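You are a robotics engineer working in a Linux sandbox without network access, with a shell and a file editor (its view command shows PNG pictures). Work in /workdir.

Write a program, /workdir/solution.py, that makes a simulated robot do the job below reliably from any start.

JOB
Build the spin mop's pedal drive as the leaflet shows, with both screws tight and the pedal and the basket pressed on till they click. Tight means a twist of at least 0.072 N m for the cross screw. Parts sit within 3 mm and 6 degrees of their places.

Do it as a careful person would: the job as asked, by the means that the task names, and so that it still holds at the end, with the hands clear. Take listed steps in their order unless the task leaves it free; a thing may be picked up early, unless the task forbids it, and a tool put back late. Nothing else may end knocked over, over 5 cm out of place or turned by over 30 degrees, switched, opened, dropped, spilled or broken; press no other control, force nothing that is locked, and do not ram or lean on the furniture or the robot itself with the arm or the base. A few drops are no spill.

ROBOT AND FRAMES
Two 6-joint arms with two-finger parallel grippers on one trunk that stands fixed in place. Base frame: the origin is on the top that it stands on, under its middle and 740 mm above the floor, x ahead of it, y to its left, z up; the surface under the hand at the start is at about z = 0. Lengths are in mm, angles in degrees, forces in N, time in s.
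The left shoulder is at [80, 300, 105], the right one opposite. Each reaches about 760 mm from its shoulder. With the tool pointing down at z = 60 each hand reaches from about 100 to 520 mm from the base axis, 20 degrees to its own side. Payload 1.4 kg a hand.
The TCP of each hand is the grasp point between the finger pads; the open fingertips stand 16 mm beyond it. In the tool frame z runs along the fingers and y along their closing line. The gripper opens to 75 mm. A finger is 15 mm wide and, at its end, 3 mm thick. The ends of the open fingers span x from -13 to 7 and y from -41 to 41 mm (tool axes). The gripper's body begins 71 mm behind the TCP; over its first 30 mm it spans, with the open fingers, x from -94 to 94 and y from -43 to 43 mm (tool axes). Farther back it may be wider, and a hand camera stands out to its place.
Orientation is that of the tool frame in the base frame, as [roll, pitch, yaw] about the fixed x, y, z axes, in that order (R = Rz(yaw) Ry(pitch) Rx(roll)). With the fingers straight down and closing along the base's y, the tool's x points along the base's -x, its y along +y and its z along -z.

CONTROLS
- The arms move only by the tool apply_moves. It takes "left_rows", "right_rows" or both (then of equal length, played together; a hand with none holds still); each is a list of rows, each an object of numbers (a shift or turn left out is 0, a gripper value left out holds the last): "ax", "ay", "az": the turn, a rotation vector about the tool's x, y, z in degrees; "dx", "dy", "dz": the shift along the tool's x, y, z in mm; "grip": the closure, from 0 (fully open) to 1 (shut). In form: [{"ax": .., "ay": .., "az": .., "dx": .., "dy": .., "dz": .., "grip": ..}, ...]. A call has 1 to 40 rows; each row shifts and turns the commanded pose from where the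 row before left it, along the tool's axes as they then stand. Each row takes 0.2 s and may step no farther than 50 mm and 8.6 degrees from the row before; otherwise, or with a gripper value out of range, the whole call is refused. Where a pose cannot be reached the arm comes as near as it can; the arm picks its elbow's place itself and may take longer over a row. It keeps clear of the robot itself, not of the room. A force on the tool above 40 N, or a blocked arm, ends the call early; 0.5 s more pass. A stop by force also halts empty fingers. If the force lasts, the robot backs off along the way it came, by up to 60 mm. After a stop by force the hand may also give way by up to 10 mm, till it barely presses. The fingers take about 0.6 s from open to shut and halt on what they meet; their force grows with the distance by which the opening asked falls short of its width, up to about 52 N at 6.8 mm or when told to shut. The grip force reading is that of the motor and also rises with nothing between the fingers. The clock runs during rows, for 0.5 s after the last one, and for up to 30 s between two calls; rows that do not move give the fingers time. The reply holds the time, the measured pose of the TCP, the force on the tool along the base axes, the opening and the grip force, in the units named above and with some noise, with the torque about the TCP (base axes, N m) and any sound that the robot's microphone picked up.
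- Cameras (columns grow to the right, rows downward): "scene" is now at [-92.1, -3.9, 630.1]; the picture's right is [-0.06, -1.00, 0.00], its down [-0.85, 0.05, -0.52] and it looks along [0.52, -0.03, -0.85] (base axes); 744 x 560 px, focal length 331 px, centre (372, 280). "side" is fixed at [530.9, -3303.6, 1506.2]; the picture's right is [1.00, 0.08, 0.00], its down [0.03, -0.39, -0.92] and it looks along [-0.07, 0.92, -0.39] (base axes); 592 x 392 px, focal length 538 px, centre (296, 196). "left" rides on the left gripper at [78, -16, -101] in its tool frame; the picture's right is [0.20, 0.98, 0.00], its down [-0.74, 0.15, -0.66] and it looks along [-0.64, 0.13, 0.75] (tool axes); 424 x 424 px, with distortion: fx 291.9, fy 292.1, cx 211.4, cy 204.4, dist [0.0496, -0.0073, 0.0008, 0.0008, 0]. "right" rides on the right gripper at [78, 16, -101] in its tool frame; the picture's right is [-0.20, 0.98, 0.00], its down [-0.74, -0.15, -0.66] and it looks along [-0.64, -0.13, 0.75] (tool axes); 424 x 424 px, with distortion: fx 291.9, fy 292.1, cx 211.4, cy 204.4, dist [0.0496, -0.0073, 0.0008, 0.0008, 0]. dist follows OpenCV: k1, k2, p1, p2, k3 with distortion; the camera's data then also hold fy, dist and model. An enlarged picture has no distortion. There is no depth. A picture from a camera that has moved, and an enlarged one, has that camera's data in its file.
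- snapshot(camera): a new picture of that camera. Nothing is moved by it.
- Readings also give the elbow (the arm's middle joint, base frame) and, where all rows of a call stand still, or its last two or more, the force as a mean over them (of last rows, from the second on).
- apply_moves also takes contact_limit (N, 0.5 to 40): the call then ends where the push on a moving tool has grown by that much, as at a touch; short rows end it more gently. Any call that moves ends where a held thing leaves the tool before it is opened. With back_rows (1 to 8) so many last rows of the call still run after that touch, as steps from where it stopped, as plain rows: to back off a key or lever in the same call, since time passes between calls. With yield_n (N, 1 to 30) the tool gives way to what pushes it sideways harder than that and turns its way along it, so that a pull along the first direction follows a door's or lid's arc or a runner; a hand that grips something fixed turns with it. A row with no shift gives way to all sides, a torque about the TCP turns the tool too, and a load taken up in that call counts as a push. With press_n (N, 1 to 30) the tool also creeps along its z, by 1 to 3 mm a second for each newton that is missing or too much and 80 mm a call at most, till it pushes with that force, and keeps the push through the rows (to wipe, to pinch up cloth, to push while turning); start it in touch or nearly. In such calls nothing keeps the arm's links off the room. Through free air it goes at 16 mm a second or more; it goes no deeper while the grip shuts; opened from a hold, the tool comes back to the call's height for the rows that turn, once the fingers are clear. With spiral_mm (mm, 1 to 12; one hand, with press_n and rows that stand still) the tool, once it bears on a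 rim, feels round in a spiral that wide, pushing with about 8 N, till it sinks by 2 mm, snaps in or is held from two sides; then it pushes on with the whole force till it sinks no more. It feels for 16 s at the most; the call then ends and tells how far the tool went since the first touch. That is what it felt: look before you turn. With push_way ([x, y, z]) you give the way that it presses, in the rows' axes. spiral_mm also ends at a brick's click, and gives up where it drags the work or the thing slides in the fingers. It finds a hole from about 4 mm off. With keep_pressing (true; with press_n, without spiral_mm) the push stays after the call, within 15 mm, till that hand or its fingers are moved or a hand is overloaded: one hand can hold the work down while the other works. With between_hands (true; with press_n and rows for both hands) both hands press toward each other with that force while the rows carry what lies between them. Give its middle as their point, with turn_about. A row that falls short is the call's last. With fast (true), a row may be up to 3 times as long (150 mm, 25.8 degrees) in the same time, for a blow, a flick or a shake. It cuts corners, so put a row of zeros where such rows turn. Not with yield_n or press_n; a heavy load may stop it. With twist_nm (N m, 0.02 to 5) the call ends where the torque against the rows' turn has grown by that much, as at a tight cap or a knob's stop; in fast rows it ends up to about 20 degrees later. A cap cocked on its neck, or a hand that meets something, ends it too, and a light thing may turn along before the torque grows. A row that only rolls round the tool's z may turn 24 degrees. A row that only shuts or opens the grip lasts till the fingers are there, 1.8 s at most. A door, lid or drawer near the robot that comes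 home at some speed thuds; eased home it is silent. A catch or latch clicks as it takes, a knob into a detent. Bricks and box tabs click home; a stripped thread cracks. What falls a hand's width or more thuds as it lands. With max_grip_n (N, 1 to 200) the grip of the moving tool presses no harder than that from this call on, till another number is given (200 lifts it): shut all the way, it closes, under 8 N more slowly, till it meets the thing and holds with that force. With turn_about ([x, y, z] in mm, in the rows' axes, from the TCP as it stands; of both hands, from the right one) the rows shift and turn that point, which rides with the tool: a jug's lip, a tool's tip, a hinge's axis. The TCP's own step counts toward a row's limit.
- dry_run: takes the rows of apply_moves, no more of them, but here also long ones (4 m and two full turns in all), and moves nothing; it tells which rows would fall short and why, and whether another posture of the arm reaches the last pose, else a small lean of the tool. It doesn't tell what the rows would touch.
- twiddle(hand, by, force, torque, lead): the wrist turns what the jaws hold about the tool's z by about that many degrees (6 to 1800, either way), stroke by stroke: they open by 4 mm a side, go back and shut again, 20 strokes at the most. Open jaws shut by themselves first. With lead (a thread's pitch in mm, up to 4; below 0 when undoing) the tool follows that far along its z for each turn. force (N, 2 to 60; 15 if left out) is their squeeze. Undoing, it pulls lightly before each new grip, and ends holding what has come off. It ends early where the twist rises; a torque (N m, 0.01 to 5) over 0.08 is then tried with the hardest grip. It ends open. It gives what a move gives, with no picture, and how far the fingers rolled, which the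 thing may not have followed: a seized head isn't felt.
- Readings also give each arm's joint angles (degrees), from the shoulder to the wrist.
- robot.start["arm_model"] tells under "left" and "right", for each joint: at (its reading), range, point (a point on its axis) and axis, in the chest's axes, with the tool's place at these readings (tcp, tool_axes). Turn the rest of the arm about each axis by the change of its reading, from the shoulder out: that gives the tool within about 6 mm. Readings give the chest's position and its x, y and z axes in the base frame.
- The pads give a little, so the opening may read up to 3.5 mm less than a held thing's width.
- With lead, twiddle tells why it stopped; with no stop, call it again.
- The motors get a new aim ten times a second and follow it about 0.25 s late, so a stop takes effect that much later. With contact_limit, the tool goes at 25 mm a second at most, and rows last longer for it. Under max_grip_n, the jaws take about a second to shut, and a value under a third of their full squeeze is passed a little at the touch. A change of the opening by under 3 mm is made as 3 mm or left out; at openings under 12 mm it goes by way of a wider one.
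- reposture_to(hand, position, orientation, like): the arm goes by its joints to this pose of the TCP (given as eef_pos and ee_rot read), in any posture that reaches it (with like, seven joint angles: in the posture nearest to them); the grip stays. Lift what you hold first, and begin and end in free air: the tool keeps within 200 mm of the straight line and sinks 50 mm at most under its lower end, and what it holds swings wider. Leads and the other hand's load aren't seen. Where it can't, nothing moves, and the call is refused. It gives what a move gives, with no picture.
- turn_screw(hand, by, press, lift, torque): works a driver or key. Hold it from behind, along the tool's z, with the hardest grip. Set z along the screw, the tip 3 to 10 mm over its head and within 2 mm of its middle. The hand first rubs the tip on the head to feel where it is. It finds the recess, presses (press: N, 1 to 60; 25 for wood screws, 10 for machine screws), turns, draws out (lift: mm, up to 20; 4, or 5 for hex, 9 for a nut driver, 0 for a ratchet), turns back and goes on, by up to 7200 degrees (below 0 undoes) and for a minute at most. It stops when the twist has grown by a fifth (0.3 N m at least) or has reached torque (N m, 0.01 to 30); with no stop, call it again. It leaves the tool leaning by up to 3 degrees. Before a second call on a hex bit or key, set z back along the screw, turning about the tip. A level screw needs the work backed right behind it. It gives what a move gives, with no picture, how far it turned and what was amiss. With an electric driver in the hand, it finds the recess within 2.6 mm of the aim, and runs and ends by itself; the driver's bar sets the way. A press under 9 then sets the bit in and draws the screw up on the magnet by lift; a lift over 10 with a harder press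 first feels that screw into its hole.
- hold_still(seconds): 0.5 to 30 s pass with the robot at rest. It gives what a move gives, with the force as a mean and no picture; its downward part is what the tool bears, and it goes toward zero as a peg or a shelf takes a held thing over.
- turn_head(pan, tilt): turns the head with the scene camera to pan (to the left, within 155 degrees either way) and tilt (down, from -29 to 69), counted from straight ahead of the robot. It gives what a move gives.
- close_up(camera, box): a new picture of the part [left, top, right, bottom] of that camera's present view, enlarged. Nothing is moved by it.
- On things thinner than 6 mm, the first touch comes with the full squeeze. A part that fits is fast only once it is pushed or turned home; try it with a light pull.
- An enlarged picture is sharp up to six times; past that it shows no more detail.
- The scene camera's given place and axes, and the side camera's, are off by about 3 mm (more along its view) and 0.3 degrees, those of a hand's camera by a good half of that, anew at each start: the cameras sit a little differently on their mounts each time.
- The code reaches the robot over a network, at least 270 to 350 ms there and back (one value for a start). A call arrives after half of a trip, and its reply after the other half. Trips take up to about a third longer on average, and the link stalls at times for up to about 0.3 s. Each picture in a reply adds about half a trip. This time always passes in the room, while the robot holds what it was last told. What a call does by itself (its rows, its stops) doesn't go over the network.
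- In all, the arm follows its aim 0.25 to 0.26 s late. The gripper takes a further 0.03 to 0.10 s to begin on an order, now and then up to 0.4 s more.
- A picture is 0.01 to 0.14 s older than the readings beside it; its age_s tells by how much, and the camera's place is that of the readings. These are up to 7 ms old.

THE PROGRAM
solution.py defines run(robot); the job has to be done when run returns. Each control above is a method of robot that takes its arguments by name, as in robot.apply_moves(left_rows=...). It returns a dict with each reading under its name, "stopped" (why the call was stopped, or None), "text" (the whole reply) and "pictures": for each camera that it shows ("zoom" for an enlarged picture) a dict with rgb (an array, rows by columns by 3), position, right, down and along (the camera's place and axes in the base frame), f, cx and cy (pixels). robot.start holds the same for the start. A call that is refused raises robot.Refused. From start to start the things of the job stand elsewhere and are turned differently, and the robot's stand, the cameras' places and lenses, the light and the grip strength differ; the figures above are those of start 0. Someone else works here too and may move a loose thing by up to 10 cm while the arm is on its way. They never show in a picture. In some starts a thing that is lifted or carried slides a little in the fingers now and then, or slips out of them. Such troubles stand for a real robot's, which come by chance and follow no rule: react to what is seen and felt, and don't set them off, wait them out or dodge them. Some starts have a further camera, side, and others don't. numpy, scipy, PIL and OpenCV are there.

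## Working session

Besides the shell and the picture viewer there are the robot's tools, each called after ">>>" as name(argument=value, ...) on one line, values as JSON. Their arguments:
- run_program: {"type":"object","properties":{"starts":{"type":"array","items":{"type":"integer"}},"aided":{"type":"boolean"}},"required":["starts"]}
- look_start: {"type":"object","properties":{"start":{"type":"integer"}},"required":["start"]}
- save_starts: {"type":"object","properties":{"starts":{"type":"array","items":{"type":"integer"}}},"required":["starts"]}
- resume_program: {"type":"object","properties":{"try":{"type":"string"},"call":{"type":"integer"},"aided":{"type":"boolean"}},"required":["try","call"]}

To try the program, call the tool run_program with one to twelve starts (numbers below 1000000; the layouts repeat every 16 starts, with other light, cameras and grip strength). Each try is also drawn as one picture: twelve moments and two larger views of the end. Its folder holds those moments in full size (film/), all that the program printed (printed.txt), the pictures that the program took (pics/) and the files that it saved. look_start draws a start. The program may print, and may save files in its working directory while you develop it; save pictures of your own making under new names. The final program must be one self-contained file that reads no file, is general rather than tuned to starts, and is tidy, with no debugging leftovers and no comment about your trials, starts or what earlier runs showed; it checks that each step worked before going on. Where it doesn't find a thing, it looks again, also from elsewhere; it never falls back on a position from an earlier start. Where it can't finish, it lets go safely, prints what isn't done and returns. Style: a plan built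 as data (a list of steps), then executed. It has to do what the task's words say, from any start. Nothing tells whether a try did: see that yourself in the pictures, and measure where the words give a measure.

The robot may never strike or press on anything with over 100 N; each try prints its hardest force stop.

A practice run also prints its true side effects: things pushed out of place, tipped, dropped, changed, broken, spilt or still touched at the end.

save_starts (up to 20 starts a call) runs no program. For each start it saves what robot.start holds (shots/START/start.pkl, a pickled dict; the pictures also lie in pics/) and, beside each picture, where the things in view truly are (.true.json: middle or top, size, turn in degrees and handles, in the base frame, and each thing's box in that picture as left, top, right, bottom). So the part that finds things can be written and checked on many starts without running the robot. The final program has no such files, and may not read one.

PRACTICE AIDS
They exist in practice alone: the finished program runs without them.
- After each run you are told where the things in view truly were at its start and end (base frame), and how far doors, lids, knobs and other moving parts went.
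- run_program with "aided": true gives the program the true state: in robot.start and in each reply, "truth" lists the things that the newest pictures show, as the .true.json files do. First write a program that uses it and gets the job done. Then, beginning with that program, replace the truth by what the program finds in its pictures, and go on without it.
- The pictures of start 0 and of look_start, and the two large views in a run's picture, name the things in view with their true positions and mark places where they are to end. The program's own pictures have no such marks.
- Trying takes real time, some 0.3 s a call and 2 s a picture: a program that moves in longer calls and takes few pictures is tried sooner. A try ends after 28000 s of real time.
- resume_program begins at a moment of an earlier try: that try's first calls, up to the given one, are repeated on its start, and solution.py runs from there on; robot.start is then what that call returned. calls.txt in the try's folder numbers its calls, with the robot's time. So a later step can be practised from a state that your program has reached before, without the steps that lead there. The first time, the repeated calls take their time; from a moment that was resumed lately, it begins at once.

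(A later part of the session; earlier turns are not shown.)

>>> run_program(starts=[0,1,2,3,5,6,9,10,12,13,14,15], aided=true)

```text
start 0: the program ran to its end; ended at 225 s after 158 calls; force stops 0; side effects: none; picture: runs/044_start0/film.png
truly, at the start (base frame, mm): gear housing middle [406.0, -62.0, 18.0], turned -104.0 degrees; toothed bar middle [83.0, 128.0, 10.0], turned 140.0 degrees; return spring middle [401.0, 127.0, 12.0], turned 106.0 degrees; yellow gear middle [336.0, -227.0, 15.0], turned -73.0 degrees; red spindle middle [394.0, -335.0, 32.0], turned -108.0 degrees; white gear middle [275.0, 192.0, 15.0], turned 54.0 degrees; gear cover middle [410.0, 322.0, 19.0], turned 103.0 degrees; cross screw middle [181.0, -196.0, 3.0], turned -71.0 degrees; spin basket middle [543.0, -256.0, 31.0], turned 88.0 degrees; pedal middle [361.0, -454.0, 8.0], turned -17.0 degrees; screw block middle [249.0, -336.0, 6.0], turned -90.0 degrees; spring rest middle [401.0, 126.0, 5.0], turned -74.0 degrees; leaflet middle [615.0, 150.0, 133.0], turned -90.0 degrees; cross screwdriver middle [200.0, -60.0, 15.0], turned -121.0 degrees
truly, at the end (base frame, mm): gear housing middle [406.0, -62.0, 18.0], turned -104.0 degrees; toothed bar middle [83.0, 128.0, 10.0], turned 140.0 degrees; return spring middle [401.0, 127.0, 12.0], turned 106.0 degrees; yellow gear middle [336.0, -227.0, 15.0], turned -73.0 degrees; red spindle middle [394.0, -335.0, 32.0], turned -108.0 degrees; white gear middle [275.0, 192.0, 15.0], turned 54.0 degrees; gear cover middle [410.0, 322.0, 19.0], turned 103.0 degrees; cross screw middle [181.0, -196.0, 3.0], turned -71.0 degrees; cross screw middle [256.0, -410.0, 3.0], turned 105.0 degrees; spin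 basket middle [543.0, -256.0, 31.0], turned 88.0 degrees; pedal middle [361.0, -454.0, 8.0], turned -17.0 degrees; screw block middle [249.0, -336.0, 6.0], turned -90.0 degrees; cross screwdriver middle [200.0, -60.0, 15.0], turned -121.0 degrees; spring rest middle [401.0, 126.0, 5.0], turned -74.0 degrees; leaflet middle [615.0, 150.0, 133.0], turned -90.0 degrees
_pickle.PicklingError: Can't pickle <class '<run_path>.Obstacles'>: import of module '<run_path>' failed

start 1: the program ran to its end; ended at 143 s after 94 calls; force stops 0; side effects: none; picture: runs/044_start1/film.png
truly, at the start (base frame, mm): gear housing middle [405.0, 246.0, 18.0], turned 23.0 degrees; toothed bar middle [209.0, 392.0, 10.0], turned -122.0 degrees; return spring middle [383.0, 435.0, 12.0], turned 64.0 degrees; yellow gear middle [326.0, 60.0, 15.0], turned -85.0 degrees; red spindle middle [78.0, 0.0, 32.0], turned -174.0 degrees; white gear middle [282.0, 551.0, 15.0], turned 70.0 degrees; gear cover middle [442.0, 598.0, 19.0], turned -73.0 degrees; cross screw middle [210.0, -94.0, 3.0], turned -131.0 degrees; spin basket middle [460.0, -117.0, 31.0], turned 135.0 degrees; pedal middle [534.0, 52.0, 8.0], turned -124.0 degrees; spring rest middle [383.0, 434.0, 5.0], turned -116.0 degrees; screw block middle [251.0, -33.0, 6.0], turned -92.0 degrees; cross screwdriver middle [193.0, 216.0, 15.0], turned -97.0 degrees; finned base middle [271.0, -709.0, 103.0], turned -92.0 degrees
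truly, at the end (base frame, mm): gear housing middle [405.0, 246.0, 18.0], turned 23.0 degrees; toothed bar middle [209.0, 392.0, 10.0], turned -122.0 degrees; return spring middle [383.0, 435.0, 12.0], turned 64.0 degrees; yellow gear middle [326.0, 60.0, 15.0], turned -85.0 degrees; red spindle middle [78.0, 0.0, 32.0], turned -174.0 degrees; white gear middle [282.0, 551.0, 15.0], turned 70.0 degrees; gear cover middle [442.0, 598.0, 19.0], turned -73.0 degrees; cross screw middle [210.0, -94.0, 3.0], turned -131.0 degrees; spin basket middle [460.0, -117.0, 31.0], turned 135.0 degrees; cross screwdriver middle [193.0, 216.0, 15.0], turned -97.0 degrees; screw block middle [251.0, -33.0, 6.0], turned -92.0 degrees; spring rest middle [383.0, 434.0, 5.0], turned -116.0 degrees; leaflet middle [631.0, 411.0, 133.0], turned -92.0 degrees
_pickle.PicklingError: Can't pickle <class '<run_path>.Obstacles'>: import of module '<run_path>' failed

start 2: the program ran to its end; ended at 134 s after 91 calls; force stops 0; side effects: none; picture: runs/044_start2/film.png
truly, at the start (base frame, mm): gear housing middle [366.0, -124.0, 18.0], turned -88.0 degrees; toothed bar middle [345.0, 61.0, 10.0], turned -102.0 degrees; return spring middle [448.0, 30.0, 12.0], turned 79.0 degrees; yellow gear middle [177.0, -309.0, 15.0], turned -57.0 degrees; red spindle middle [533.0, -158.0, 32.0], turned 176.0 degrees; white gear middle [123.0, 130.0, 15.0], turned 178.0 degrees; gear cover middle [376.0, 200.0, 19.0], turned 176.0 degrees; cross screw middle [492.0, -178.0, 3.0], turned -1.0 degrees; spin basket middle [407.0, -394.0, 31.0], turned 94.0 degrees; pedal middle [547.0, -275.0, 8.0], turned -150.0 degrees; screw block middle [253.0, -353.0, 6.0],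 turned -91.0 degrees; leaflet middle [608.0, 121.0, 133.0], turned -89.0 degrees; spring rest middle [448.0, 29.0, 5.0], turned -101.0 degrees; cross screwdriver middle [226.0, -82.0, 15.0], turned -97.0 degrees
truly, at the end (base frame, mm): gear housing middle [366.0, -124.0, 18.0], turned -88.0 degrees; toothed bar middle [345.0, 61.0, 10.0], turned -102.0 degrees; return spring middle [448.0, 30.0, 12.0], turned 79.0 degrees; yellow gear middle [177.0, -309.0, 15.0], turned -57.0 degrees; red spindle middle [533.0, -158.0, 32.0], turned 176.0 degrees; white gear middle [123.0, 130.0, 15.0], turned 178.0 degrees; gear cover middle [376.0, 200.0, 19.0], turned 176.0 degrees; cross screw middle [492.0, -178.0, 3.0], turned -1.0 degrees; spin basket middle [407.0, -394.0, 31.0], turned 94.0 degrees; cross screwdriver middle [226.0, -82.0, 15.0], turned -97.0 degrees; screw block middle [253.0, -353.0, 6.0], turned -91.0 degrees; spring rest middle [448.0, 29.0, 5.0], turned -101.0 degrees; leaflet middle [608.0, 121.0, 133.0], turned -89.0 degrees
_pickle.PicklingError: Can't pickle <class '<run_path>.Obstacles'>: import of module '<run_path>' failed

start 3: the program ran to its end; ended at 137 s after 92 calls; force stops 0; side effects: none; picture: runs/044_start3/film.png
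truly, at the start (base frame, mm): gear housing middle [374.0, -93.0, 18.0], turned -94.0 degrees; toothed bar middle [350.0, 52.0, 10.0], turned 95.0 degrees; return spring middle [454.0, 73.0, 12.0], turned 91.0 degrees; yellow gear middle [500.0, -215.0, 15.0], turned 138.0 degrees; red spindle middle [507.0, -321.0, 32.0], turned -177.0 degrees; white gear middle [200.0, 168.0, 15.0], turned 46.0 degrees; gear cover middle [424.0, 239.0, 19.0], turned 61.0 degrees; cross screw middle [73.0, -166.0, 3.0], turned -58.0 degrees; cross screw middle [441.0, -287.0, 3.0], turned 13.0 degrees; spin basket middle [441.0, -433.0, 31.0], turned 105.0 degrees; pedal middle [157.0, -206.0, 8.0], turned -99.0 degrees; screw block middle [242.0, -360.0, 6.0], turned -94.0 degrees; cross screwdriver middle [235.0, -185.0, 15.0], turned -91.0 degrees; spring rest middle [454.0, 72.0, 5.0], turned -89.0 degrees; leaflet middle [641.0, 99.0, 133.0], turned -94.0 degrees
truly, at the end (base frame, mm): gear housing middle [374.0, -93.0, 18.0], turned -94.0 degrees; toothed bar middle [350.0, 52.0, 10.0], turned 95.0 degrees; return spring middle [454.0, 73.0, 12.0], turned 91.0 degrees; yellow gear middle [500.0, -215.0, 15.0], turned 138.0 degrees; red spindle middle [507.0, -321.0, 32.0], turned -177.0 degrees; white gear middle [200.0, 168.0, 15.0], turned 46.0 degrees; gear cover middle [424.0, 239.0, 19.0], turned 61.0 degrees; cross screw middle [73.0, -166.0, 3.0], turned -58.0 degrees; spin basket middle [441.0, -433.0, 31.0], turned 105.0 degrees; pedal middle [157.0, -206.0, 8.0], turned -99.0 degrees; cross screwdriver middle [235.0, -185.0, 15.0], turned -91.0 degrees; spring rest middle [454.0, 72.0, 5.0], turned -89.0 degrees; screw block middle [242.0, -360.0, 6.0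], turned -94.0 degrees; leaflet middle [641.0, 99.0, 133.0], turned -94.0 degrees
_pickle.PicklingError: Can't pickle <class '<run_path>.Obstacles'>: import of module '<run_path>' failed

start 5: the program ran to its end; ended at 136 s after 88 calls; force stops 0; side effects: none; picture: runs/044_start5/film.png
truly, at the start (base frame, mm): gear housing middle [368.0, -69.0, 18.0], turned -92.0 degrees; toothed bar middle [165.0, 105.0, 10.0], turned -20.0 degrees; return spring middle [398.0, 95.0, 12.0], turned 73.0 degrees; yellow gear middle [152.0, -128.0, 15.0], turned -73.0 degrees; red spindle middle [443.0, -341.0, 32.0], turned -27.0 degrees; white gear middle [290.0, 126.0, 15.0], turned 27.0 degrees; gear cover middle [244.0, 297.0, 19.0], turned 30.0 degrees; cross screw middle [556.0, -143.0, 3.0], turned 24.0 degrees; spin basket middle [274.0, -474.0, 31.0], turned -160.0 degrees; pedal middle [642.0, -212.0, 8.0], turned 172.0 degrees; screw block middle [273.0, -338.0, 6.0], turned -89.0 degrees; spring rest middle [398.0, 93.0, 5.0], turned -107.0 degrees; leaflet middle [610.0, 168.0, 133.0], turned -89.0 degrees; cross screwdriver middle [227.0, -86.0, 15.0], turned -92.0 degrees
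truly, at the end (base frame, mm): gear housing middle [368.0, -69.0, 18.0], turned -92.0 degrees; toothed bar middle [165.0, 105.0, 10.0], turned -20.0 degrees; return spring middle [398.0, 95.0, 12.0], turned 73.0 degrees; yellow gear middle [152.0, -128.0, 15.0], turned -73.0 degrees; red spindle middle [443.0, -341.0, 32.0], turned -27.0 degrees; white gear middle [290.0, 126.0, 15.0], turned 27.0 degrees; gear cover middle [244.0, 297.0, 19.0], turned 30.0 degrees; spin basket middle [274.0, -474.0, 31.0], turned -160.0 degrees; pedal middle [642.0, -212.0, 8.0], turned 172.0 degrees; cross screwdriver middle [227.0, -86.0, 15.0], turned -92.0 degrees; spring rest middle [398.0, 93.0, 5.0], turned -107.0 degrees; screw block middle [273.0, -338.0, 6.0], turned -89.0 degrees; leaflet middle [610.0, 168.0, 133.0], turned -89.0 degrees
_pickle.PicklingError: Can't pickle <class '<run_path>.Obstacles'>: import of module '<run_path>' failed

start 6: the program ran to its end; ended at 150 s after 92 calls; force stops 0; side effects: none; picture: runs/044_start6/film.png
truly, at the start (base frame, mm): gear housing middle [352.0, -212.0, 18.0], turned -111.0 degrees; toothed bar middle [316.0, -6.0, 10.0], turned 42.0 degrees; return spring middle [421.0, -4.0, 12.0], turned 79.0 degrees; yellow gear middle [70.0, -436.0, 15.0], turned 136.0 degrees; red spindle middle [584.0, -381.0, 32.0], turned -43.0 degrees; white gear middle [160.0, 74.0, 15.0], turned 80.0 degrees; gear cover middle [370.0, 179.0, 19.0], turned 86.0 degrees; cross screw middle [106.0, -517.0, 3.0], turned 130.0 degrees; spin basket middle [341.0, -558.0, 31.0], turned -66.0 degrees; pedal middle [599.0, -289.0, 8.0], turned 104.0 degrees; screw block middle [220.0, -473.0, 6.0], turned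 -90.0 degrees; cross screwdriver middle [176.0, -185.0, 15.0], turned -74.0 degrees; spring rest middle [421.0, -5.0, 5.0], turned -101.0 degrees; leaflet middle [589.0, 11.0, 133.0], turned -90.0 degrees
truly, at the end (base frame, mm): gear housing middle [352.0, -212.0, 18.0], turned -111.0 degrees; toothed bar middle [316.0, -6.0, 10.0], turned 42.0 degrees; return spring middle [421.0, -4.0, 12.0], turned 79.0 degrees; yellow gear middle [70.0, -436.0, 15.0], turned 136.0 degrees; red spindle middle [584.0, -381.0, 32.0], turned -43.0 degrees; white gear middle [160.0, 74.0, 15.0], turned 80.0 degrees; gear cover middle [370.0, 179.0, 19.0], turned 86.0 degrees; cross screw middle [106.0, -517.0, 3.0], turned 130.0 degrees; spin basket middle [341.0, -558.0, 31.0], turned -66.0 degrees; pedal middle [599.0, -289.0, 8.0], turned 104.0 degrees; screw block middle [220.0, -473.0, 6.0], turned -90.0 degrees; cross screwdriver middle [176.0, -185.0, 15.0], turned -74.0 degrees; spring rest middle [421.0, -5.0, 5.0], turned -101.0 degrees; leaflet middle [589.0, 11.0, 133.0], turned -90.0 degrees
_pickle.PicklingError: Can't pickle <class '<run_path>.Obstacles'>: import of module '<run_path>' failed

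start 9: the program ran to its end; ended at 137 s after 91 calls; force stops 0; side effects: none; picture: runs/044_start9/film.png
truly, at the start (base frame, mm): gear housing middle [382.0, -54.0, 18.0], turned 180.0 degrees; toothed bar middle [210.0, 332.0, 10.0], turned 41.0 degrees; return spring middle [436.0, 106.0, 12.0], turned 105.0 degrees; yellow gear middle [435.0, -287.0, 15.0], turned 35.0 degrees; red spindle middle [483.0, -423.0, 32.0], turned -163.0 degrees; white gear middle [166.0, 174.0, 15.0], turned 169.0 degrees; gear cover middle [331.0, 136.0, 19.0], turned 106.0 degrees; cross screw middle [385.0, -395.0, 3.0], turned 0.0 degrees; spin basket middle [595.0, -317.0, 31.0], turned -26.0 degrees; pedal middle [569.0, -187.0, 8.0], turned -51.0 degrees; screw block middle [292.0, -321.0, 6.0], turned -83.0 degrees; leaflet middle [569.0, 229.0, 133.0], turned -86.0 degrees; spring rest middle [436.0, 104.0, 5.0], turned -75.0 degrees; cross screwdriver middle [224.0, -23.0, 15.0], turned -92.0 degrees
truly, at the end (base frame, mm): gear housing middle [382.0, -54.0, 18.0], turned 180.0 degrees; toothed bar middle [210.0, 332.0, 10.0], turned 41.0 degrees; yellow gear middle [435.0, -287.0, 15.0], turned 35.0 degrees; red spindle middle [483.0, -423.0, 32.0], turned -163.0 degrees; white gear middle [166.0, 174.0, 15.0], turned 169.0 degrees; gear cover middle [331.0, 136.0, 19.0], turned 106.0 degrees; spin basket middle [595.0, -317.0, 31.0], turned -26.0 degrees; pedal middle [569.0, -187.0, 8.0], turned -51.0 degrees; cross screwdriver middle [224.0, -23.0, 15.0], turned -92.0 degrees; leaflet middle [569.0, 229.0, 133.0], turned -86.0 degrees
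_pickle.PicklingError: Can't pickle <class '<run_path>.Obstacles'>: import of module '<run_path>' failed

start 10: the program ran to its end; ended at 122 s after 86 calls; force stops 0; side effects: none; picture: runs/044_start10/film.png
truly, at the start (base frame, mm): gear housing middle [384.0, -29.0, 18.0], turned -83.0 degrees; toothed bar middle [359.0, 160.0, 10.0], turned -84.0 degrees; yellow gear middle [381.0, -234.0, 15.0], turned -135.0 degrees; red spindle middle [590.0, -182.0, 32.0], turned 126.0 degrees; white gear middle [191.0, 132.0, 15.0], turned -117.0 degrees; gear cover middle [403.0, 326.0, 19.0], turned -92.0 degrees; spin basket middle [433.0, -422.0, 31.0], turned -51.0 degrees; pedal middle [101.0, -138.0, 8.0], turned 67.0 degrees; screw block middle [268.0, -318.0, 6.0], turned -89.0 degrees; spring rest middle [476.0, 108.0, 5.0], turned -58.0 degrees; leaflet middle [622.0, 176.0, 133.0], turned -91.0 degrees; cross screwdriver middle [246.0, -75.0, 15.0], turned -100.0 degrees
truly, at the end (base frame, mm): gear housing middle [384.0, -29.0, 18.0], turned -83.0 degrees; toothed bar middle [359.0, 160.0, 10.0], turned -84.0 degrees; yellow gear middle [381.0, -234.0, 15.0], turned -135.0 degrees; red spindle middle [590.0, -182.0, 32.0], turned 126.0 degrees; white gear middle [191.0, 132.0, 15.0], turned -117.0 degrees; gear cover middle [403.0, 326.0, 19.0], turned -92.0 degrees; spin basket middle [433.0, -422.0, 31.0], turned -51.0 degrees; pedal middle [101.0, -138.0, 8.0], turned 67.0 degrees; cross screwdriver middle [246.0, -75.0, 15.0], turned -100.0 degrees; spring rest middle [476.0, 108.0, 5.0], turned -58.0 degrees; screw block middle [268.0, -318.0, 6.0], turned -89.0 degrees; leaflet middle [622.0, 176.0, 133.0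], turned -91.0 degrees
_pickle.PicklingError: Can't pickle <class '<run_path>.Obstacles'>: import of module '<run_path>' failed

start 12: the program ran to its end; ended at 106 s after 66 calls; force stops 0; side effects: none; picture: runs/044_start12/film.png
truly, at the start (base frame, mm): gear housing middle [358.0, 29.0, 18.0], turned -86.0 degrees; toothed bar middle [249.0, 243.0, 10.0], turned 94.0 degrees; return spring middle [440.0, 186.0, 12.0], turned 101.0 degrees; yellow gear middle [195.0, -133.0, 15.0], turned -118.0 degrees; red spindle middle [544.0, -51.0, 32.0], turned -176.0 degrees; white gear middle [408.0, 284.0, 15.0], turned -100.0 degrees; gear cover middle [238.0, 367.0, 19.0], turned -149.0 degrees; spin basket middle [396.0, -319.0, 31.0], turned -170.0 degrees; pedal middle [378.0, -183.0, 8.0], turned 46.0 degrees; spring rest middle [441.0, 185.0, 5.0], turned -79.0 degrees; leaflet middle [614.0, 235.0, 133.0], turned -95.0 degrees; screw block middle [211.0, -231.0, 6.0], turned -95.0 degrees; cross screwdriver middle [173.0, 28.0, 15.0], turned -99.0 degrees
truly, at the end (base frame, mm): gear housing middle [358.0, 29.0, 18.0], turned -86.0 degrees; toothed bar middle [249.0, 243.0, 10.0], turned 94.0 degrees; return spring middle [440.0, 186.0, 12.0], turned 101.0 degrees; yellow gear middle [195.0, -133.0, 15.0], turned -118.0 degrees; red spindle middle [544.0, -51.0, 32.0], turned -176.0 degrees; white gear middle [408.0, 284.0, 15.0], turned -100.0 degrees; gear cover middle [238.0, 367.0, 19.0], turned -149.0 degrees; cross screw middle [433.0, -104.0, 3.0], turned -93.0 degrees; spin basket middle [396.0, -319.0, 31.0], turned -170.0 degrees; pedal middle [378.0, -183.0, 8.0], turned 46.0 degrees; cross screwdriver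 middle [173.0, 28.0, 15.0], turned -99.0 degrees; spring rest middle [441.0, 185.0, 5.0], turned -79.0 degrees; screw block middle [211.0, -231.0, 6.0], turned -95.0 degrees; leaflet middle [614.0, 235.0, 133.0], turned -95.0 degrees
_pickle.PicklingError: Can't pickle <class '<run_path>.Obstacles'>: import of module '<run_path>' failed

start 13: the program ran to its end; ended at 137 s after 86 calls; force stops 0; side effects: none; picture: runs/044_start13/film.png
truly, at the start (base frame, mm): gear housing middle [346.0, -95.0, 18.0], turned -97.0 degrees; toothed bar middle [165.0, 82.0, 10.0], turned -36.0 degrees; return spring middle [371.0, 47.0, 12.0], turned 71.0 degrees; yellow gear middle [147.0, -49.0, 15.0], turned 52.0 degrees; red spindle middle [374.0, -245.0, 32.0], turned 134.0 degrees; white gear middle [340.0, 140.0, 15.0], turned -64.0 degrees; gear cover middle [305.0, 329.0, 19.0], turned -78.0 degrees; spin basket middle [465.0, -452.0, 31.0], turned -111.0 degrees; pedal middle [447.0, -220.0, 8.0], turned -107.0 degrees; screw block middle [215.0, -351.0, 6.0], turned -97.0 degrees; spring rest middle [371.0, 46.0, 5.0], turned -109.0 degrees; cross screwdriver middle [226.0, -85.0, 15.0], turned -97.0 degrees; leaflet middle [616.0, 74.0, 133.0], turned -99.0 degrees
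truly, at the end (base frame, mm): gear housing middle [346.0, -95.0, 18.0], turned -97.0 degrees; toothed bar middle [165.0, 82.0, 10.0], turned -36.0 degrees; return spring middle [371.0, 47.0, 12.0], turned 71.0 degrees; yellow gear middle [147.0, -49.0, 15.0], turned 52.0 degrees; red spindle middle [374.0, -245.0, 32.0], turned 134.0 degrees; white gear middle [340.0, 140.0, 15.0], turned -64.0 degrees; gear cover middle [305.0, 329.0, 19.0], turned -78.0 degrees; cross screw middle [518.0, -179.0, 3.0], turned -89.0 degrees; cross screw middle [235.0, -236.0, 3.0], turned -156.0 degrees; spin basket middle [465.0, -452.0, 31.0], turned -111.0 degrees; pedal middle [447.0, -220.0, 8.0], turned -107.0 degrees; cross screwdriver middle [226.0, -85.0, 15.0], turned -97.0 degrees; spring rest middle [371.0, 46.0, 5.0], turned -109.0 degrees; screw block middle [215.0, -351.0, 6.0], turned -97.0 degrees; leaflet middle [616.0, 74.0, 133.0], turned -99.0 degrees
_pickle.PicklingError: Can't pickle <class '<run_path>.Obstacles'>: import of module '<run_path>' failed

start 14: the program ran to its end; ended at 134 s after 87 calls; force stops 0; side effects: none; picture: runs/044_start14/film.png
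truly, at the start (base frame, mm): gear housing middle [354.0, 35.0, 18.0], turned 3.0 degrees; toothed bar middle [229.0, 306.0, 10.0], turned -112.0 degrees; return spring middle [304.0, 192.0, 12.0], turned 79.0 degrees; yellow gear middle [209.0, -7.0, 15.0], turned -106.0 degrees; red spindle middle [513.0, -169.0, 32.0], turned 100.0 degrees; white gear middle [243.0, 481.0, 15.0], turned 66.0 degrees; gear cover middle [382.0, 422.0, 19.0], turned -86.0 degrees; cross screw middle [245.0, -260.0, 3.0], turned -25.0 degrees; spin basket middle [373.0, -177.0, 31.0], turned 86.0 degrees; pedal middle [103.0, -150.0, 8.0], turned 93.0 degrees; spring rest middle [304.0, 191.0, 5.0], turned -101.0 degrees; leaflet middle [569.0, 382.0, 133.0], turned -90.0 degrees; screw block middle [243.0, -142.0, 6.0], turned -88.0 degrees; cross screwdriver middle [177.0, 150.0, 15.0], turned -80.0 degrees
truly, at the end (base frame, mm): gear housing middle [354.0, 35.0, 18.0], turned 3.0 degrees; toothed bar middle [229.0, 306.0, 10.0], turned -112.0 degrees; return spring middle [304.0, 192.0, 12.0], turned 79.0 degrees; yellow gear middle [209.0, -7.0, 15.0], turned -106.0 degrees; red spindle middle [513.0, -169.0, 32.0], turned 100.0 degrees; white gear middle [243.0, 481.0, 15.0], turned 66.0 degrees; gear cover middle [382.0, 422.0, 19.0], turned -86.0 degrees; cross screw middle [245.0, -260.0, 3.0], turned -25.0 degrees; spin basket middle [373.0, -177.0, 31.0], turned 86.0 degrees; pedal middle [103.0, -150.0, 8.0], turned 93.0 degrees; screw block middle [243.0, -142.0, 6.0], turned -88.0 degrees; spring rest middle [304.0, 191.0, 5.0], turned -101.0 degrees; cross screwdriver middle [177.0, 150.0, 15.0], turned -80.0 degrees; leaflet middle [569.0, 382.0, 133.0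], turned -90.0 degrees
_pickle.PicklingError: Can't pickle <class '<run_path>.Obstacles'>: import of module '<run_path>' failed

start 15: the program ran to its end; ended at 113 s after 72 calls; force stops 0; side effects: none; picture: runs/044_start15/film.png
truly, at the start (base frame, mm): gear housing middle [352.0, -5.0, 18.0], turned 175.0 degrees; toothed bar middle [174.0, 185.0, 10.0], turned 80.0 degrees; return spring middle [435.0, 130.0, 12.0], turned 80.0 degrees; yellow gear middle [243.0, -141.0, 15.0], turned -86.0 degrees; red spindle middle [26.0, -110.0, 32.0], turned -6.0 degrees; white gear middle [172.0, 260.0, 15.0], turned 8.0 degrees; gear cover middle [393.0, 282.0, 19.0], turned -120.0 degrees; spin basket middle [460.0, -262.0, 31.0], turned 120.0 degrees; pedal middle [322.0, -181.0, 8.0], turned -162.0 degrees; spring rest middle [435.0, 129.0, 5.0], turned -100.0 degrees; leaflet middle [577.0, 159.0, 133.0], turned -97.0 degrees; screw block middle [156.0, -280.0, 6.0], turned -97.0 degrees; cross screwdriver middle [120.0, 0.0, 15.0], turned -87.0 degrees
truly, at the end (base frame, mm): gear housing middle [352.0, -5.0, 18.0], turned 175.0 degrees; toothed bar middle [174.0, 185.0, 10.0], turned 80.0 degrees; return spring middle [435.0, 130.0, 12.0], turned 80.0 degrees; yellow gear middle [243.0, -141.0, 15.0], turned -86.0 degrees; red spindle middle [26.0, -110.0, 32.0], turned -6.0 degrees; white gear middle [172.0, 260.0, 15.0], turned 8.0 degrees; gear cover middle [393.0, 282.0, 19.0], turned -120.0 degrees; spin basket middle [460.0, -262.0, 31.0], turned 120.0 degrees; pedal middle [322.0, -181.0, 8.0], turned -162.0 degrees; spring rest middle [435.0, 129.0, 5.0], turned -100.0 degrees; cross screwdriver middle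 [120.0, 0.0, 15.0], turned -87.0 degrees; leaflet middle [577.0, 159.0, 133.0], turned -97.0 degrees; screw block middle [156.0, -280.0, 6.0], turned -97.0 degrees
_pickle.PicklingError: Can't pickle <class '<run_path>.Obstacles'>: import of module '<run_path>' failed
```

```bash
cd /workdir && cat dev/hook.py && cat dev/m17.py 2>/dev/null || ls dev
```

```text
# ---------------------------------------------------------------- DEV HOOK
import pickle as _pk, time as _time, base64 as _b64, zlib as _zl, traceback as _tb
np.set_printoptions(precision=2, suppress=True, linewidth=200)
class _Dev:
    n = 0; t = 0; fits = []; calls = []; states = {}; log = None; truth = []; pics = {}; reads = {}; last = None; cap = 1e9; wall = 1e9; t0 = _time.time()
class _Cap(BaseException): pass
def say(*a):
    if _Dev.log is None: _Dev.log = open('log.txt', 'w')
    print(f'[{_Dev.n} {_Dev.t:.0f}s]', *a, file=_Dev.log, flush=True)
class _Spy:
    def __init__(s, robot): s._r, s.start, s.Refused = robot, robot.start, robot.Refused
    def __getattr__(s, name):
        def call(**k):
            if _Dev.t > _Dev.cap or _time.time() - _Dev.t0 > 60 * _Dev.wall: raise _Cap()
            if len(_Dev.pics) > 20: _save()
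            r = getattr(s._r, name)(**k); _Dev.n += 1; _Dev.t = r.get('t', _Dev.t)
            if name != 'close_up':
                _Dev.calls.append((_Dev.n, name, {a: b for a, b in k.items() if 'rows' not in a}, {a: b for a, b in r.items() if a not in ('pictures', 'truth')}))
                odd = {a: b for a, b in r.items() if b and a not in ('t', 'text', 'pictures', 'truth', 'stops so far') and not a.startswith(('left_', 'right_', 'chest', 'head')) and 'allow a turn' not in a}
                if odd: say('  reply', name, odd)
            else:
                r['pictures']['zoom']['n'] = _Dev.n; _Dev.pics[_Dev.n] = cv2.imencode('.jpg', r['pictures']['zoom']['rgb'], [cv2.IMWRITE_JPEG_QUALITY, 93, cv2.IMWRITE_JPEG_SAMPLING_FACTOR, cv2.IMWRITE_JPEG_SAMPLING_FACTOR_444])[1]
                if 'truth' in r: _Dev.truth.append((_Dev.n, r['truth'])); _Dev.last = r['truth']
                _Dev.reads[_Dev.n] = dict({a: b for a, b in r.items() if a not in ('pictures', 'truth')}, cam={a: b for a, b in r['pictures']['zoom'].items() if a != 'rgb'})
            return r
        return call
_view_init = View.__init__
def _vi(self, picture, *a, **k):
    _view_init(self, picture, *a, **k); self.n = picture.get('n', -1)
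View.__init__ = _vi
_fitted = Bench.fitted
def _f(self, view, thing, starts, reach, spread, *a, **k):
    f = _fitted(self, view, thing, starts, reach, spread, *a, **k)
    if view.size[0] < 800:
        arm = self.arms.get(view.camera)
        _Dev.fits.append(dict(n=view.n, name=thing.name, cam=view.camera, f=view.f, centre=view.centre, pose=view.pose, white=view.white, covers=[c.astype(np.float32) for c in view.covers],
            starts=np.array(starts), reach=reach, spread=spread, found=f.pose, merit=(f.outline, f.edges, f.share), held=isinstance(thing.parent, Arm),
            axes=thing.parent.pose[:3, :3] if thing.parent else np.eye(3), others=[(t.name, t.pose) for t in self.known(thing)], hand=arm and (arm.width, arm.pose)))
        c = thing.kind.shape.centre; d = carry(f.pose, c) - carry(starts[0], c); r = degrees(Rotation.from_matrix(f.pose[:3, :3] @ starts[0][:3, :3].T).as_rotvec())
        if isinstance(thing.parent, Arm): d, r = d @ thing.parent.pose[:3, :3], r @ thing.parent.pose[:3, :3]
        if view.camera != 'scene' or f.merit > .55: say(f'  fit {view.camera} {thing.name}{" (held)" if isinstance(thing.parent, Arm) else ""} {f.outline:.2f}/{f.edges:.2f} sh{f.share:.2f} d', d.round(1), 'r', r.round(1))
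    return f
Bench.fitted = _f
_send = Arm.send
def _s(self, aims, *a, **k):
    ok = _send(self, aims, *a, **k); _Dev.calls and _Dev.calls[-1][2].update(hand=self.hand, aim=aims[-1], q=self.q, rows=len(aims), tool=self.pose); return ok
Arm.send = _s
def _dump(b, label):
    key = lambda p: None if p is None else ('arm', p.hand) if isinstance(p, Arm) else ('thing', p.name)
    plain = lambda o, *skip: {k: v for k, v in vars(o).items() if k not in skip}
    _Dev.states[label] = _pk.dumps(dict(n=_Dev.n, model=plain(b.model, 'sightings'), sightings=[vars(s) for s in b.model.sightings], clutter=np.packbits(b.clutter.taken),
        arms={h: dict(plain(a, 'robot', 'model', 'load', 'reply', 'grasp', 'pressed'), load=a.load and a.load.name, grasp=a.grasp and (a.grasp.width,a.grasp.centre,a.grasp.force)) for h, a in b.arms.items()},
        things={k: dict(plain(t, 'kind', 'parent'), parent=key(t.parent), lie=t.kind.lie) for k, t in b.things.items()},
        lenses={k: dict(f=v.f, cx=v.centre[0] + .5, cy=v.centre[1] + .5, size=v.size, white=v.white) for k, v in b.lenses.items()},
        rest=plain(b, 'robot', 'model', 'clutter', 'arms', 'things', 'lenses', 'plan')))
    say('=== STATE', label, 'wall', round((_time.time() - _Dev.t0) / 60, 1))
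def _restore(cls, robot, blob):
    S = _pk.loads(blob); b = cls.__new__(cls); b.robot = robot; _Dev.n = S['n']
    b.model = Calibration.__new__(Calibration); vars(b.model).update(S['model']); b.model.sightings = [Sighting(**s) for s in S['sightings']]
    b.clutter = Clutter(); b.clutter.taken = np.unpackbits(S['clutter'])[:b.clutter.taken.size].reshape(Clutter.SIZE) > 0
    b.clutter.apart = cv2.distanceTransform((~b.clutter.taken).astype(np.uint8), cv2.DIST_L2, 5).clip(0, 250) * Clutter.CELL
    b.lenses = {k: View(dict(v, rgb=np.zeros((*v['size'][::-1], 3), np.uint8)), np.eye(4), v['white']) for k, v in S['lenses'].items()}
    table = kinds(); b.things = {k: Thing(k, table[k.rstrip(' 12')]) for k in S['things']}; b.arms = {}
    for h, a in S['arms'].items():
        arm = b.arms[h] = Arm(robot, h, b.model); vars(arm).update(a); arm.load = b.things.get(a['load']); arm.grasp = a.get('grasp') and Grasp((a['grasp']+(None,))[1], 0, a['grasp'][0], ())
    for k, t in S['things'].items():
        vars(b.things[k]).update(t); b.things[k].kind.lie = t.get('lie', b.things[k].kind.lie); p = t['parent']; b.things[k].parent = p and (b.arms if p[0] == 'arm' else b.things)[p[1]]
    vars(b).update(S['rest']); b.plan = PLAN; return b
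def _save():
    _pk.dump(dict(fits=_Dev.fits, calls=_Dev.calls, states=_Dev.states, truth=_Dev.truth, pics=_Dev.pics, reads=_Dev.reads), open('log.pkl', 'ab'))
    for k in ('fits', 'calls', 'states', 'truth', 'pics', 'reads'): getattr(_Dev, k).clear()
def _guard(f):
    def run(robot):
        t0 = _time.process_time()
        try: f(_Spy(robot))
        except _Cap: say('TIME CAP'); print('TIME CAP')
        except Exception: say(_tb.format_exc()); print(_tb.format_exc().strip().split(chr(10))[-1])
        say('cpu', _time.process_time() - t0, 'rss', __import__('resource').getrusage(0).ru_maxrss >> 10); _save()
    return run
def rel(b,step):
    x=b.offset(step); return np.r_[x[:3],degrees(x[3:])].round(1)
def tru(b,cam,screw):
    if not _Dev.last: return ''
    T=_Dev.last; c=[t for t in T if t['name']=='gear cover']; s=[t for t in T if t['name'].startswith('cross screw') and 'driver' not in t['name'] and norm(np.array(t['centre'][:2])-screw.middle[:2])<30]
    return (s and c and round((s[0]['yaw']-c[0]['yaw'])%360)),c and c[0]['yaw'],s and s[0]['centre']

def run(robot):
    n=_STARTS.get(tuple(map(float,robot.start['pictures']['scene']['position'])),100); say('start',n); _Dev.cap=1200; _Dev.wall=55
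    b=Worker(robot,PLAN); b.get_ready(); b.ATTEMPTS=4
    steps=[0,1,4,6,14,15] if n in (5,6,9,10,12) else [0,1,4,6,15,14] if n==13 else [0,6,7,9,11,13] if n in (0,1,3) else [0,6,8,10,12,13]
    if n in (6,10):
        push=Arm.push; Arm.push=lambda s,*a: None if s.load else push(s,*a)
    for k in steps:
        step=PLAN[k]
        if step.mate=='yellow gear' or k==2 and 1 not in steps: step=replace(step,mate=None)
        _dump(b,f'{k} {step.part}')
        try:
            if (n,k) in ((1,7),(12,6)): b.slide_work(step); say('SLID')
            b.perform(step)
        except Trouble as t:
            print('GAVE UP at',k,t); say('GAVE UP',t); b.wind_up()
            if k in (6,7,8): break
    _dump(b,'end'); print('END'); b.wind_up()
```

```bash
cd /workdir && cat dev/lib.py && cat dev/build.py && cat dev/m3.py && wc -l src/*.py
```

```text
import glob,pickle,time,sys
sys.path.insert(0,'/workdir/dev')
for _f in sorted(glob.glob('/workdir/src/[a-y]_*.py')): exec(compile(open(_f).read(),_f,'exec'))
from util import sheet, load
np.set_printoptions(precision=2,suppress=True,linewidth=170)
def overlay(view,items,others=(),scale=2):
    im=cv2.resize(view.raw,None,fx=scale,fy=scale,interpolation=cv2.INTER_CUBIC)
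    for shape,T in items:
        e=Edges(view,shape,T,others,2500)
        if not len(e.points): continue
        at,_=e.drawn(inv(view.pose)@T)
        for a,o in zip(((at+.5)*scale-.5).round().astype(int),e.outline):
            cv2.circle(im,tuple(map(int,a)),1 if scale>1.5 else 0,(255,0,255) if o else (255,255,0),-1)
    return im
def bundle(build,x,step,items,pose_of,reach=(4,3,2.5,2.5,2.5,2.5)):
    """items: (view, others, key); pose_of(x,key) -> pose. Least squares on the distance to found edge points."""
    from scipy.spatial import cKDTree
    from scipy.optimize import least_squares
    x0=x.copy()
    for r in reach:
        S=build(x); obs=[]
        for v,o,key in items:
            T=pose_of(x,key); e=Edges(v,S,T,o,600); found,n,w=e.search(inv(v.pose)@T,r); obs.append((v,key,e.index,e.outward*(np.abs(S.marks[2][e.index,2])*(S.marks[4][e.index]==WIRE))[:,None],found,n,w,S.marks[0][e.index]))
        base=S; w0=np.abs(S.marks[2][:,2]).max()
        def res(y):
            S=build(x+y*step,base); out=[]
            for v,key,idx,off,found,n,w,_ in obs:
                p=S.marks[0][idx]+off*np.abs(S.marks[2][:,2]).max()/w0
                out.append(((found-v.project(carry(pose_of(x+y*step,key),p)))*n).sum(1)*np.sqrt(w))
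            return np.r_[np.concatenate(out),(x+y*step-x0)/step*.3]
        s=least_squares(res,np.zeros(len(x)),loss='cauchy',f_scale=.5,diff_step=None,jac=lambda y:np.array([(res(y+d*.02)-res(y))/.02 for d in np.eye(len(y))]).T,max_nfev=5); x=x+s.x*step
    return x
class Fake:
    """Serves saved scene tiles."""
    def __init__(s,n,k=0):
        s.L=load(f'009_start{n}'); s.start=dict(s.L['start']); s.use(k); s.truth=[]
        for t in s.L['truth']:
            if not any(u['name']==t['name'] and norm(np.subtract(u['centre'],t['centre']))<5 for u in s.truth): s.truth.append(t)
    def use(s,k):
        S=s.L['sets'][k]; T=S['tiles']; s.start.update(S['read']); s.p=T[0]
        s.big=np.vstack([np.hstack([t['rgb'] for t in T[3*j:3*j+3]]) for j in range(3)])
    def close_up(s,camera,box):
        z=744/(box[2]-box[0])/3; M=np.float32([[z,0,-3*box[0]*z+(z-1)/2],[0,z,-3*box[1]*z+(z-1)/2]])
        src=s.big if z>=1 else cv2.GaussianBlur(s.big,(0,0),.35/z)
        return {'pictures':{'zoom':dict(s.p,rgb=cv2.warpAffine(src,M,(744,560),flags=cv2.INTER_CUBIC),f=s.p['f']*z,cx=(s.p['cx']-3*box[0])*z,cy=(s.p['cy']-3*box[1])*z)}}
exec(open('/workdir/dev/hook.py').read().split('_view_init = View')[0].split('class _Dev')[0])
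def restore(run,label,cls=None):
    """Bench state of a try, with a dummy robot."""
    src=open('/workdir/dev/hook.py').read(); g=dict(globals()); exec(src[src.index('class _Dev'):src.index('def say')]+src[src.index('def _restore'):src.index('def _save')],g)
    class R: start=pickle.load(open('/workdir/shots/0/start.pkl','rb'))
    return g['_restore'](cls or globals().get('Builder',Mover),R,load(run)['states'][label])
"""build.py [dev main file] [try state-label]   (no args: the final program)"""
import sys,glob,pickle,base64,zlib
src='\n\n'.join(open(f).read().strip('\n')+'\n' for f in sorted(glob.glob('/workdir/src/[a-z]_*.py')))
if len(sys.argv)>1:
    src+='\n\n'+open('/workdir/dev/hook.py').read()+'\n_BLOB = None\n'
    src+='_STARTS = '+repr({tuple(map(float,pickle.load(open(f,'rb'))['pictures']['scene']['position'])):int(f.split('/')[-2]) for f in glob.glob('/workdir/shots/*/start.pkl')})+'\n'
    if len(sys.argv)>2:
        sys.path.insert(0,'/workdir/dev'); import util; blob=util.load(sys.argv[2])['states'][sys.argv[3]]
        src+=f"_LABEL = {sys.argv[3]!r}\n_BLOB = _zl.decompress(_b64.b64decode({base64.b64encode(zlib.compress(blob))!r}))\n"
        print('resume at call',pickle.loads(blob)['n'])
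    src+=open('/workdir/dev/'+sys.argv[1]).read()+'\nrun = _guard(run)\n'
compile(src,'solution.py','exec'); open('/workdir/solution.py','w').write(src)
def rel(b,step):
    x=b.offset(step); return np.r_[x[:3],degrees(x[3:])].round(1)
def tru(b,cam,screw):
    if not _Dev.last: return ''
    T=_Dev.last; c=[t for t in T if t['name']=='gear cover']; s=[t for t in T if t['name'].startswith('cross screw') and 'driver' not in t['name'] and norm(np.array(t['centre'][:2])-screw.middle[:2])<30]
    return (s and c and round((s[0]['yaw']-c[0]['yaw'])%360)),c and c[0]['yaw'],s and s[0]['centre']
def run(robot):
    first=0
    if _BLOB: b=_restore(Worker,robot,_BLOB); first=int(_LABEL.split()[0]) if _LABEL[0].isdigit() else _FIRST
    else: b=Worker(robot,PLAN); b.get_ready()
    b.ATTEMPTS=_ATTEMPTS
    try:
        for k,step in list(enumerate(PLAN))[first:]:
            if k in _SKIP: continue
            _dump(b,f'{k} {step.part}')
            b.perform(step)
        _dump(b,'end'); print('ALL DONE')
    except Trouble as t: print('GAVE UP at',k,t); say('GAVE UP',t)
    b.wind_up()
_ATTEMPTS=3; _SKIP=(); _FIRST=0
   113 src/a_base.py
    58 src/b_kin.py
   126 src/c_shape.py
   223 src/d_parts.py
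   301 src/e_see.py
    95 src/f_body.py
   103 src/g_model.py
   245 src/h_arm.py
   340 src/i_bench.py
   159 src/j_move.py
   123 src/k_hand.py
   178 src/l_hand.py
   341 src/m_job.py
   237 src/n_screw.py
    83 src/o_work.py
    32 src/y_plan.py
    11 src/z_run.py
  2768 total
```

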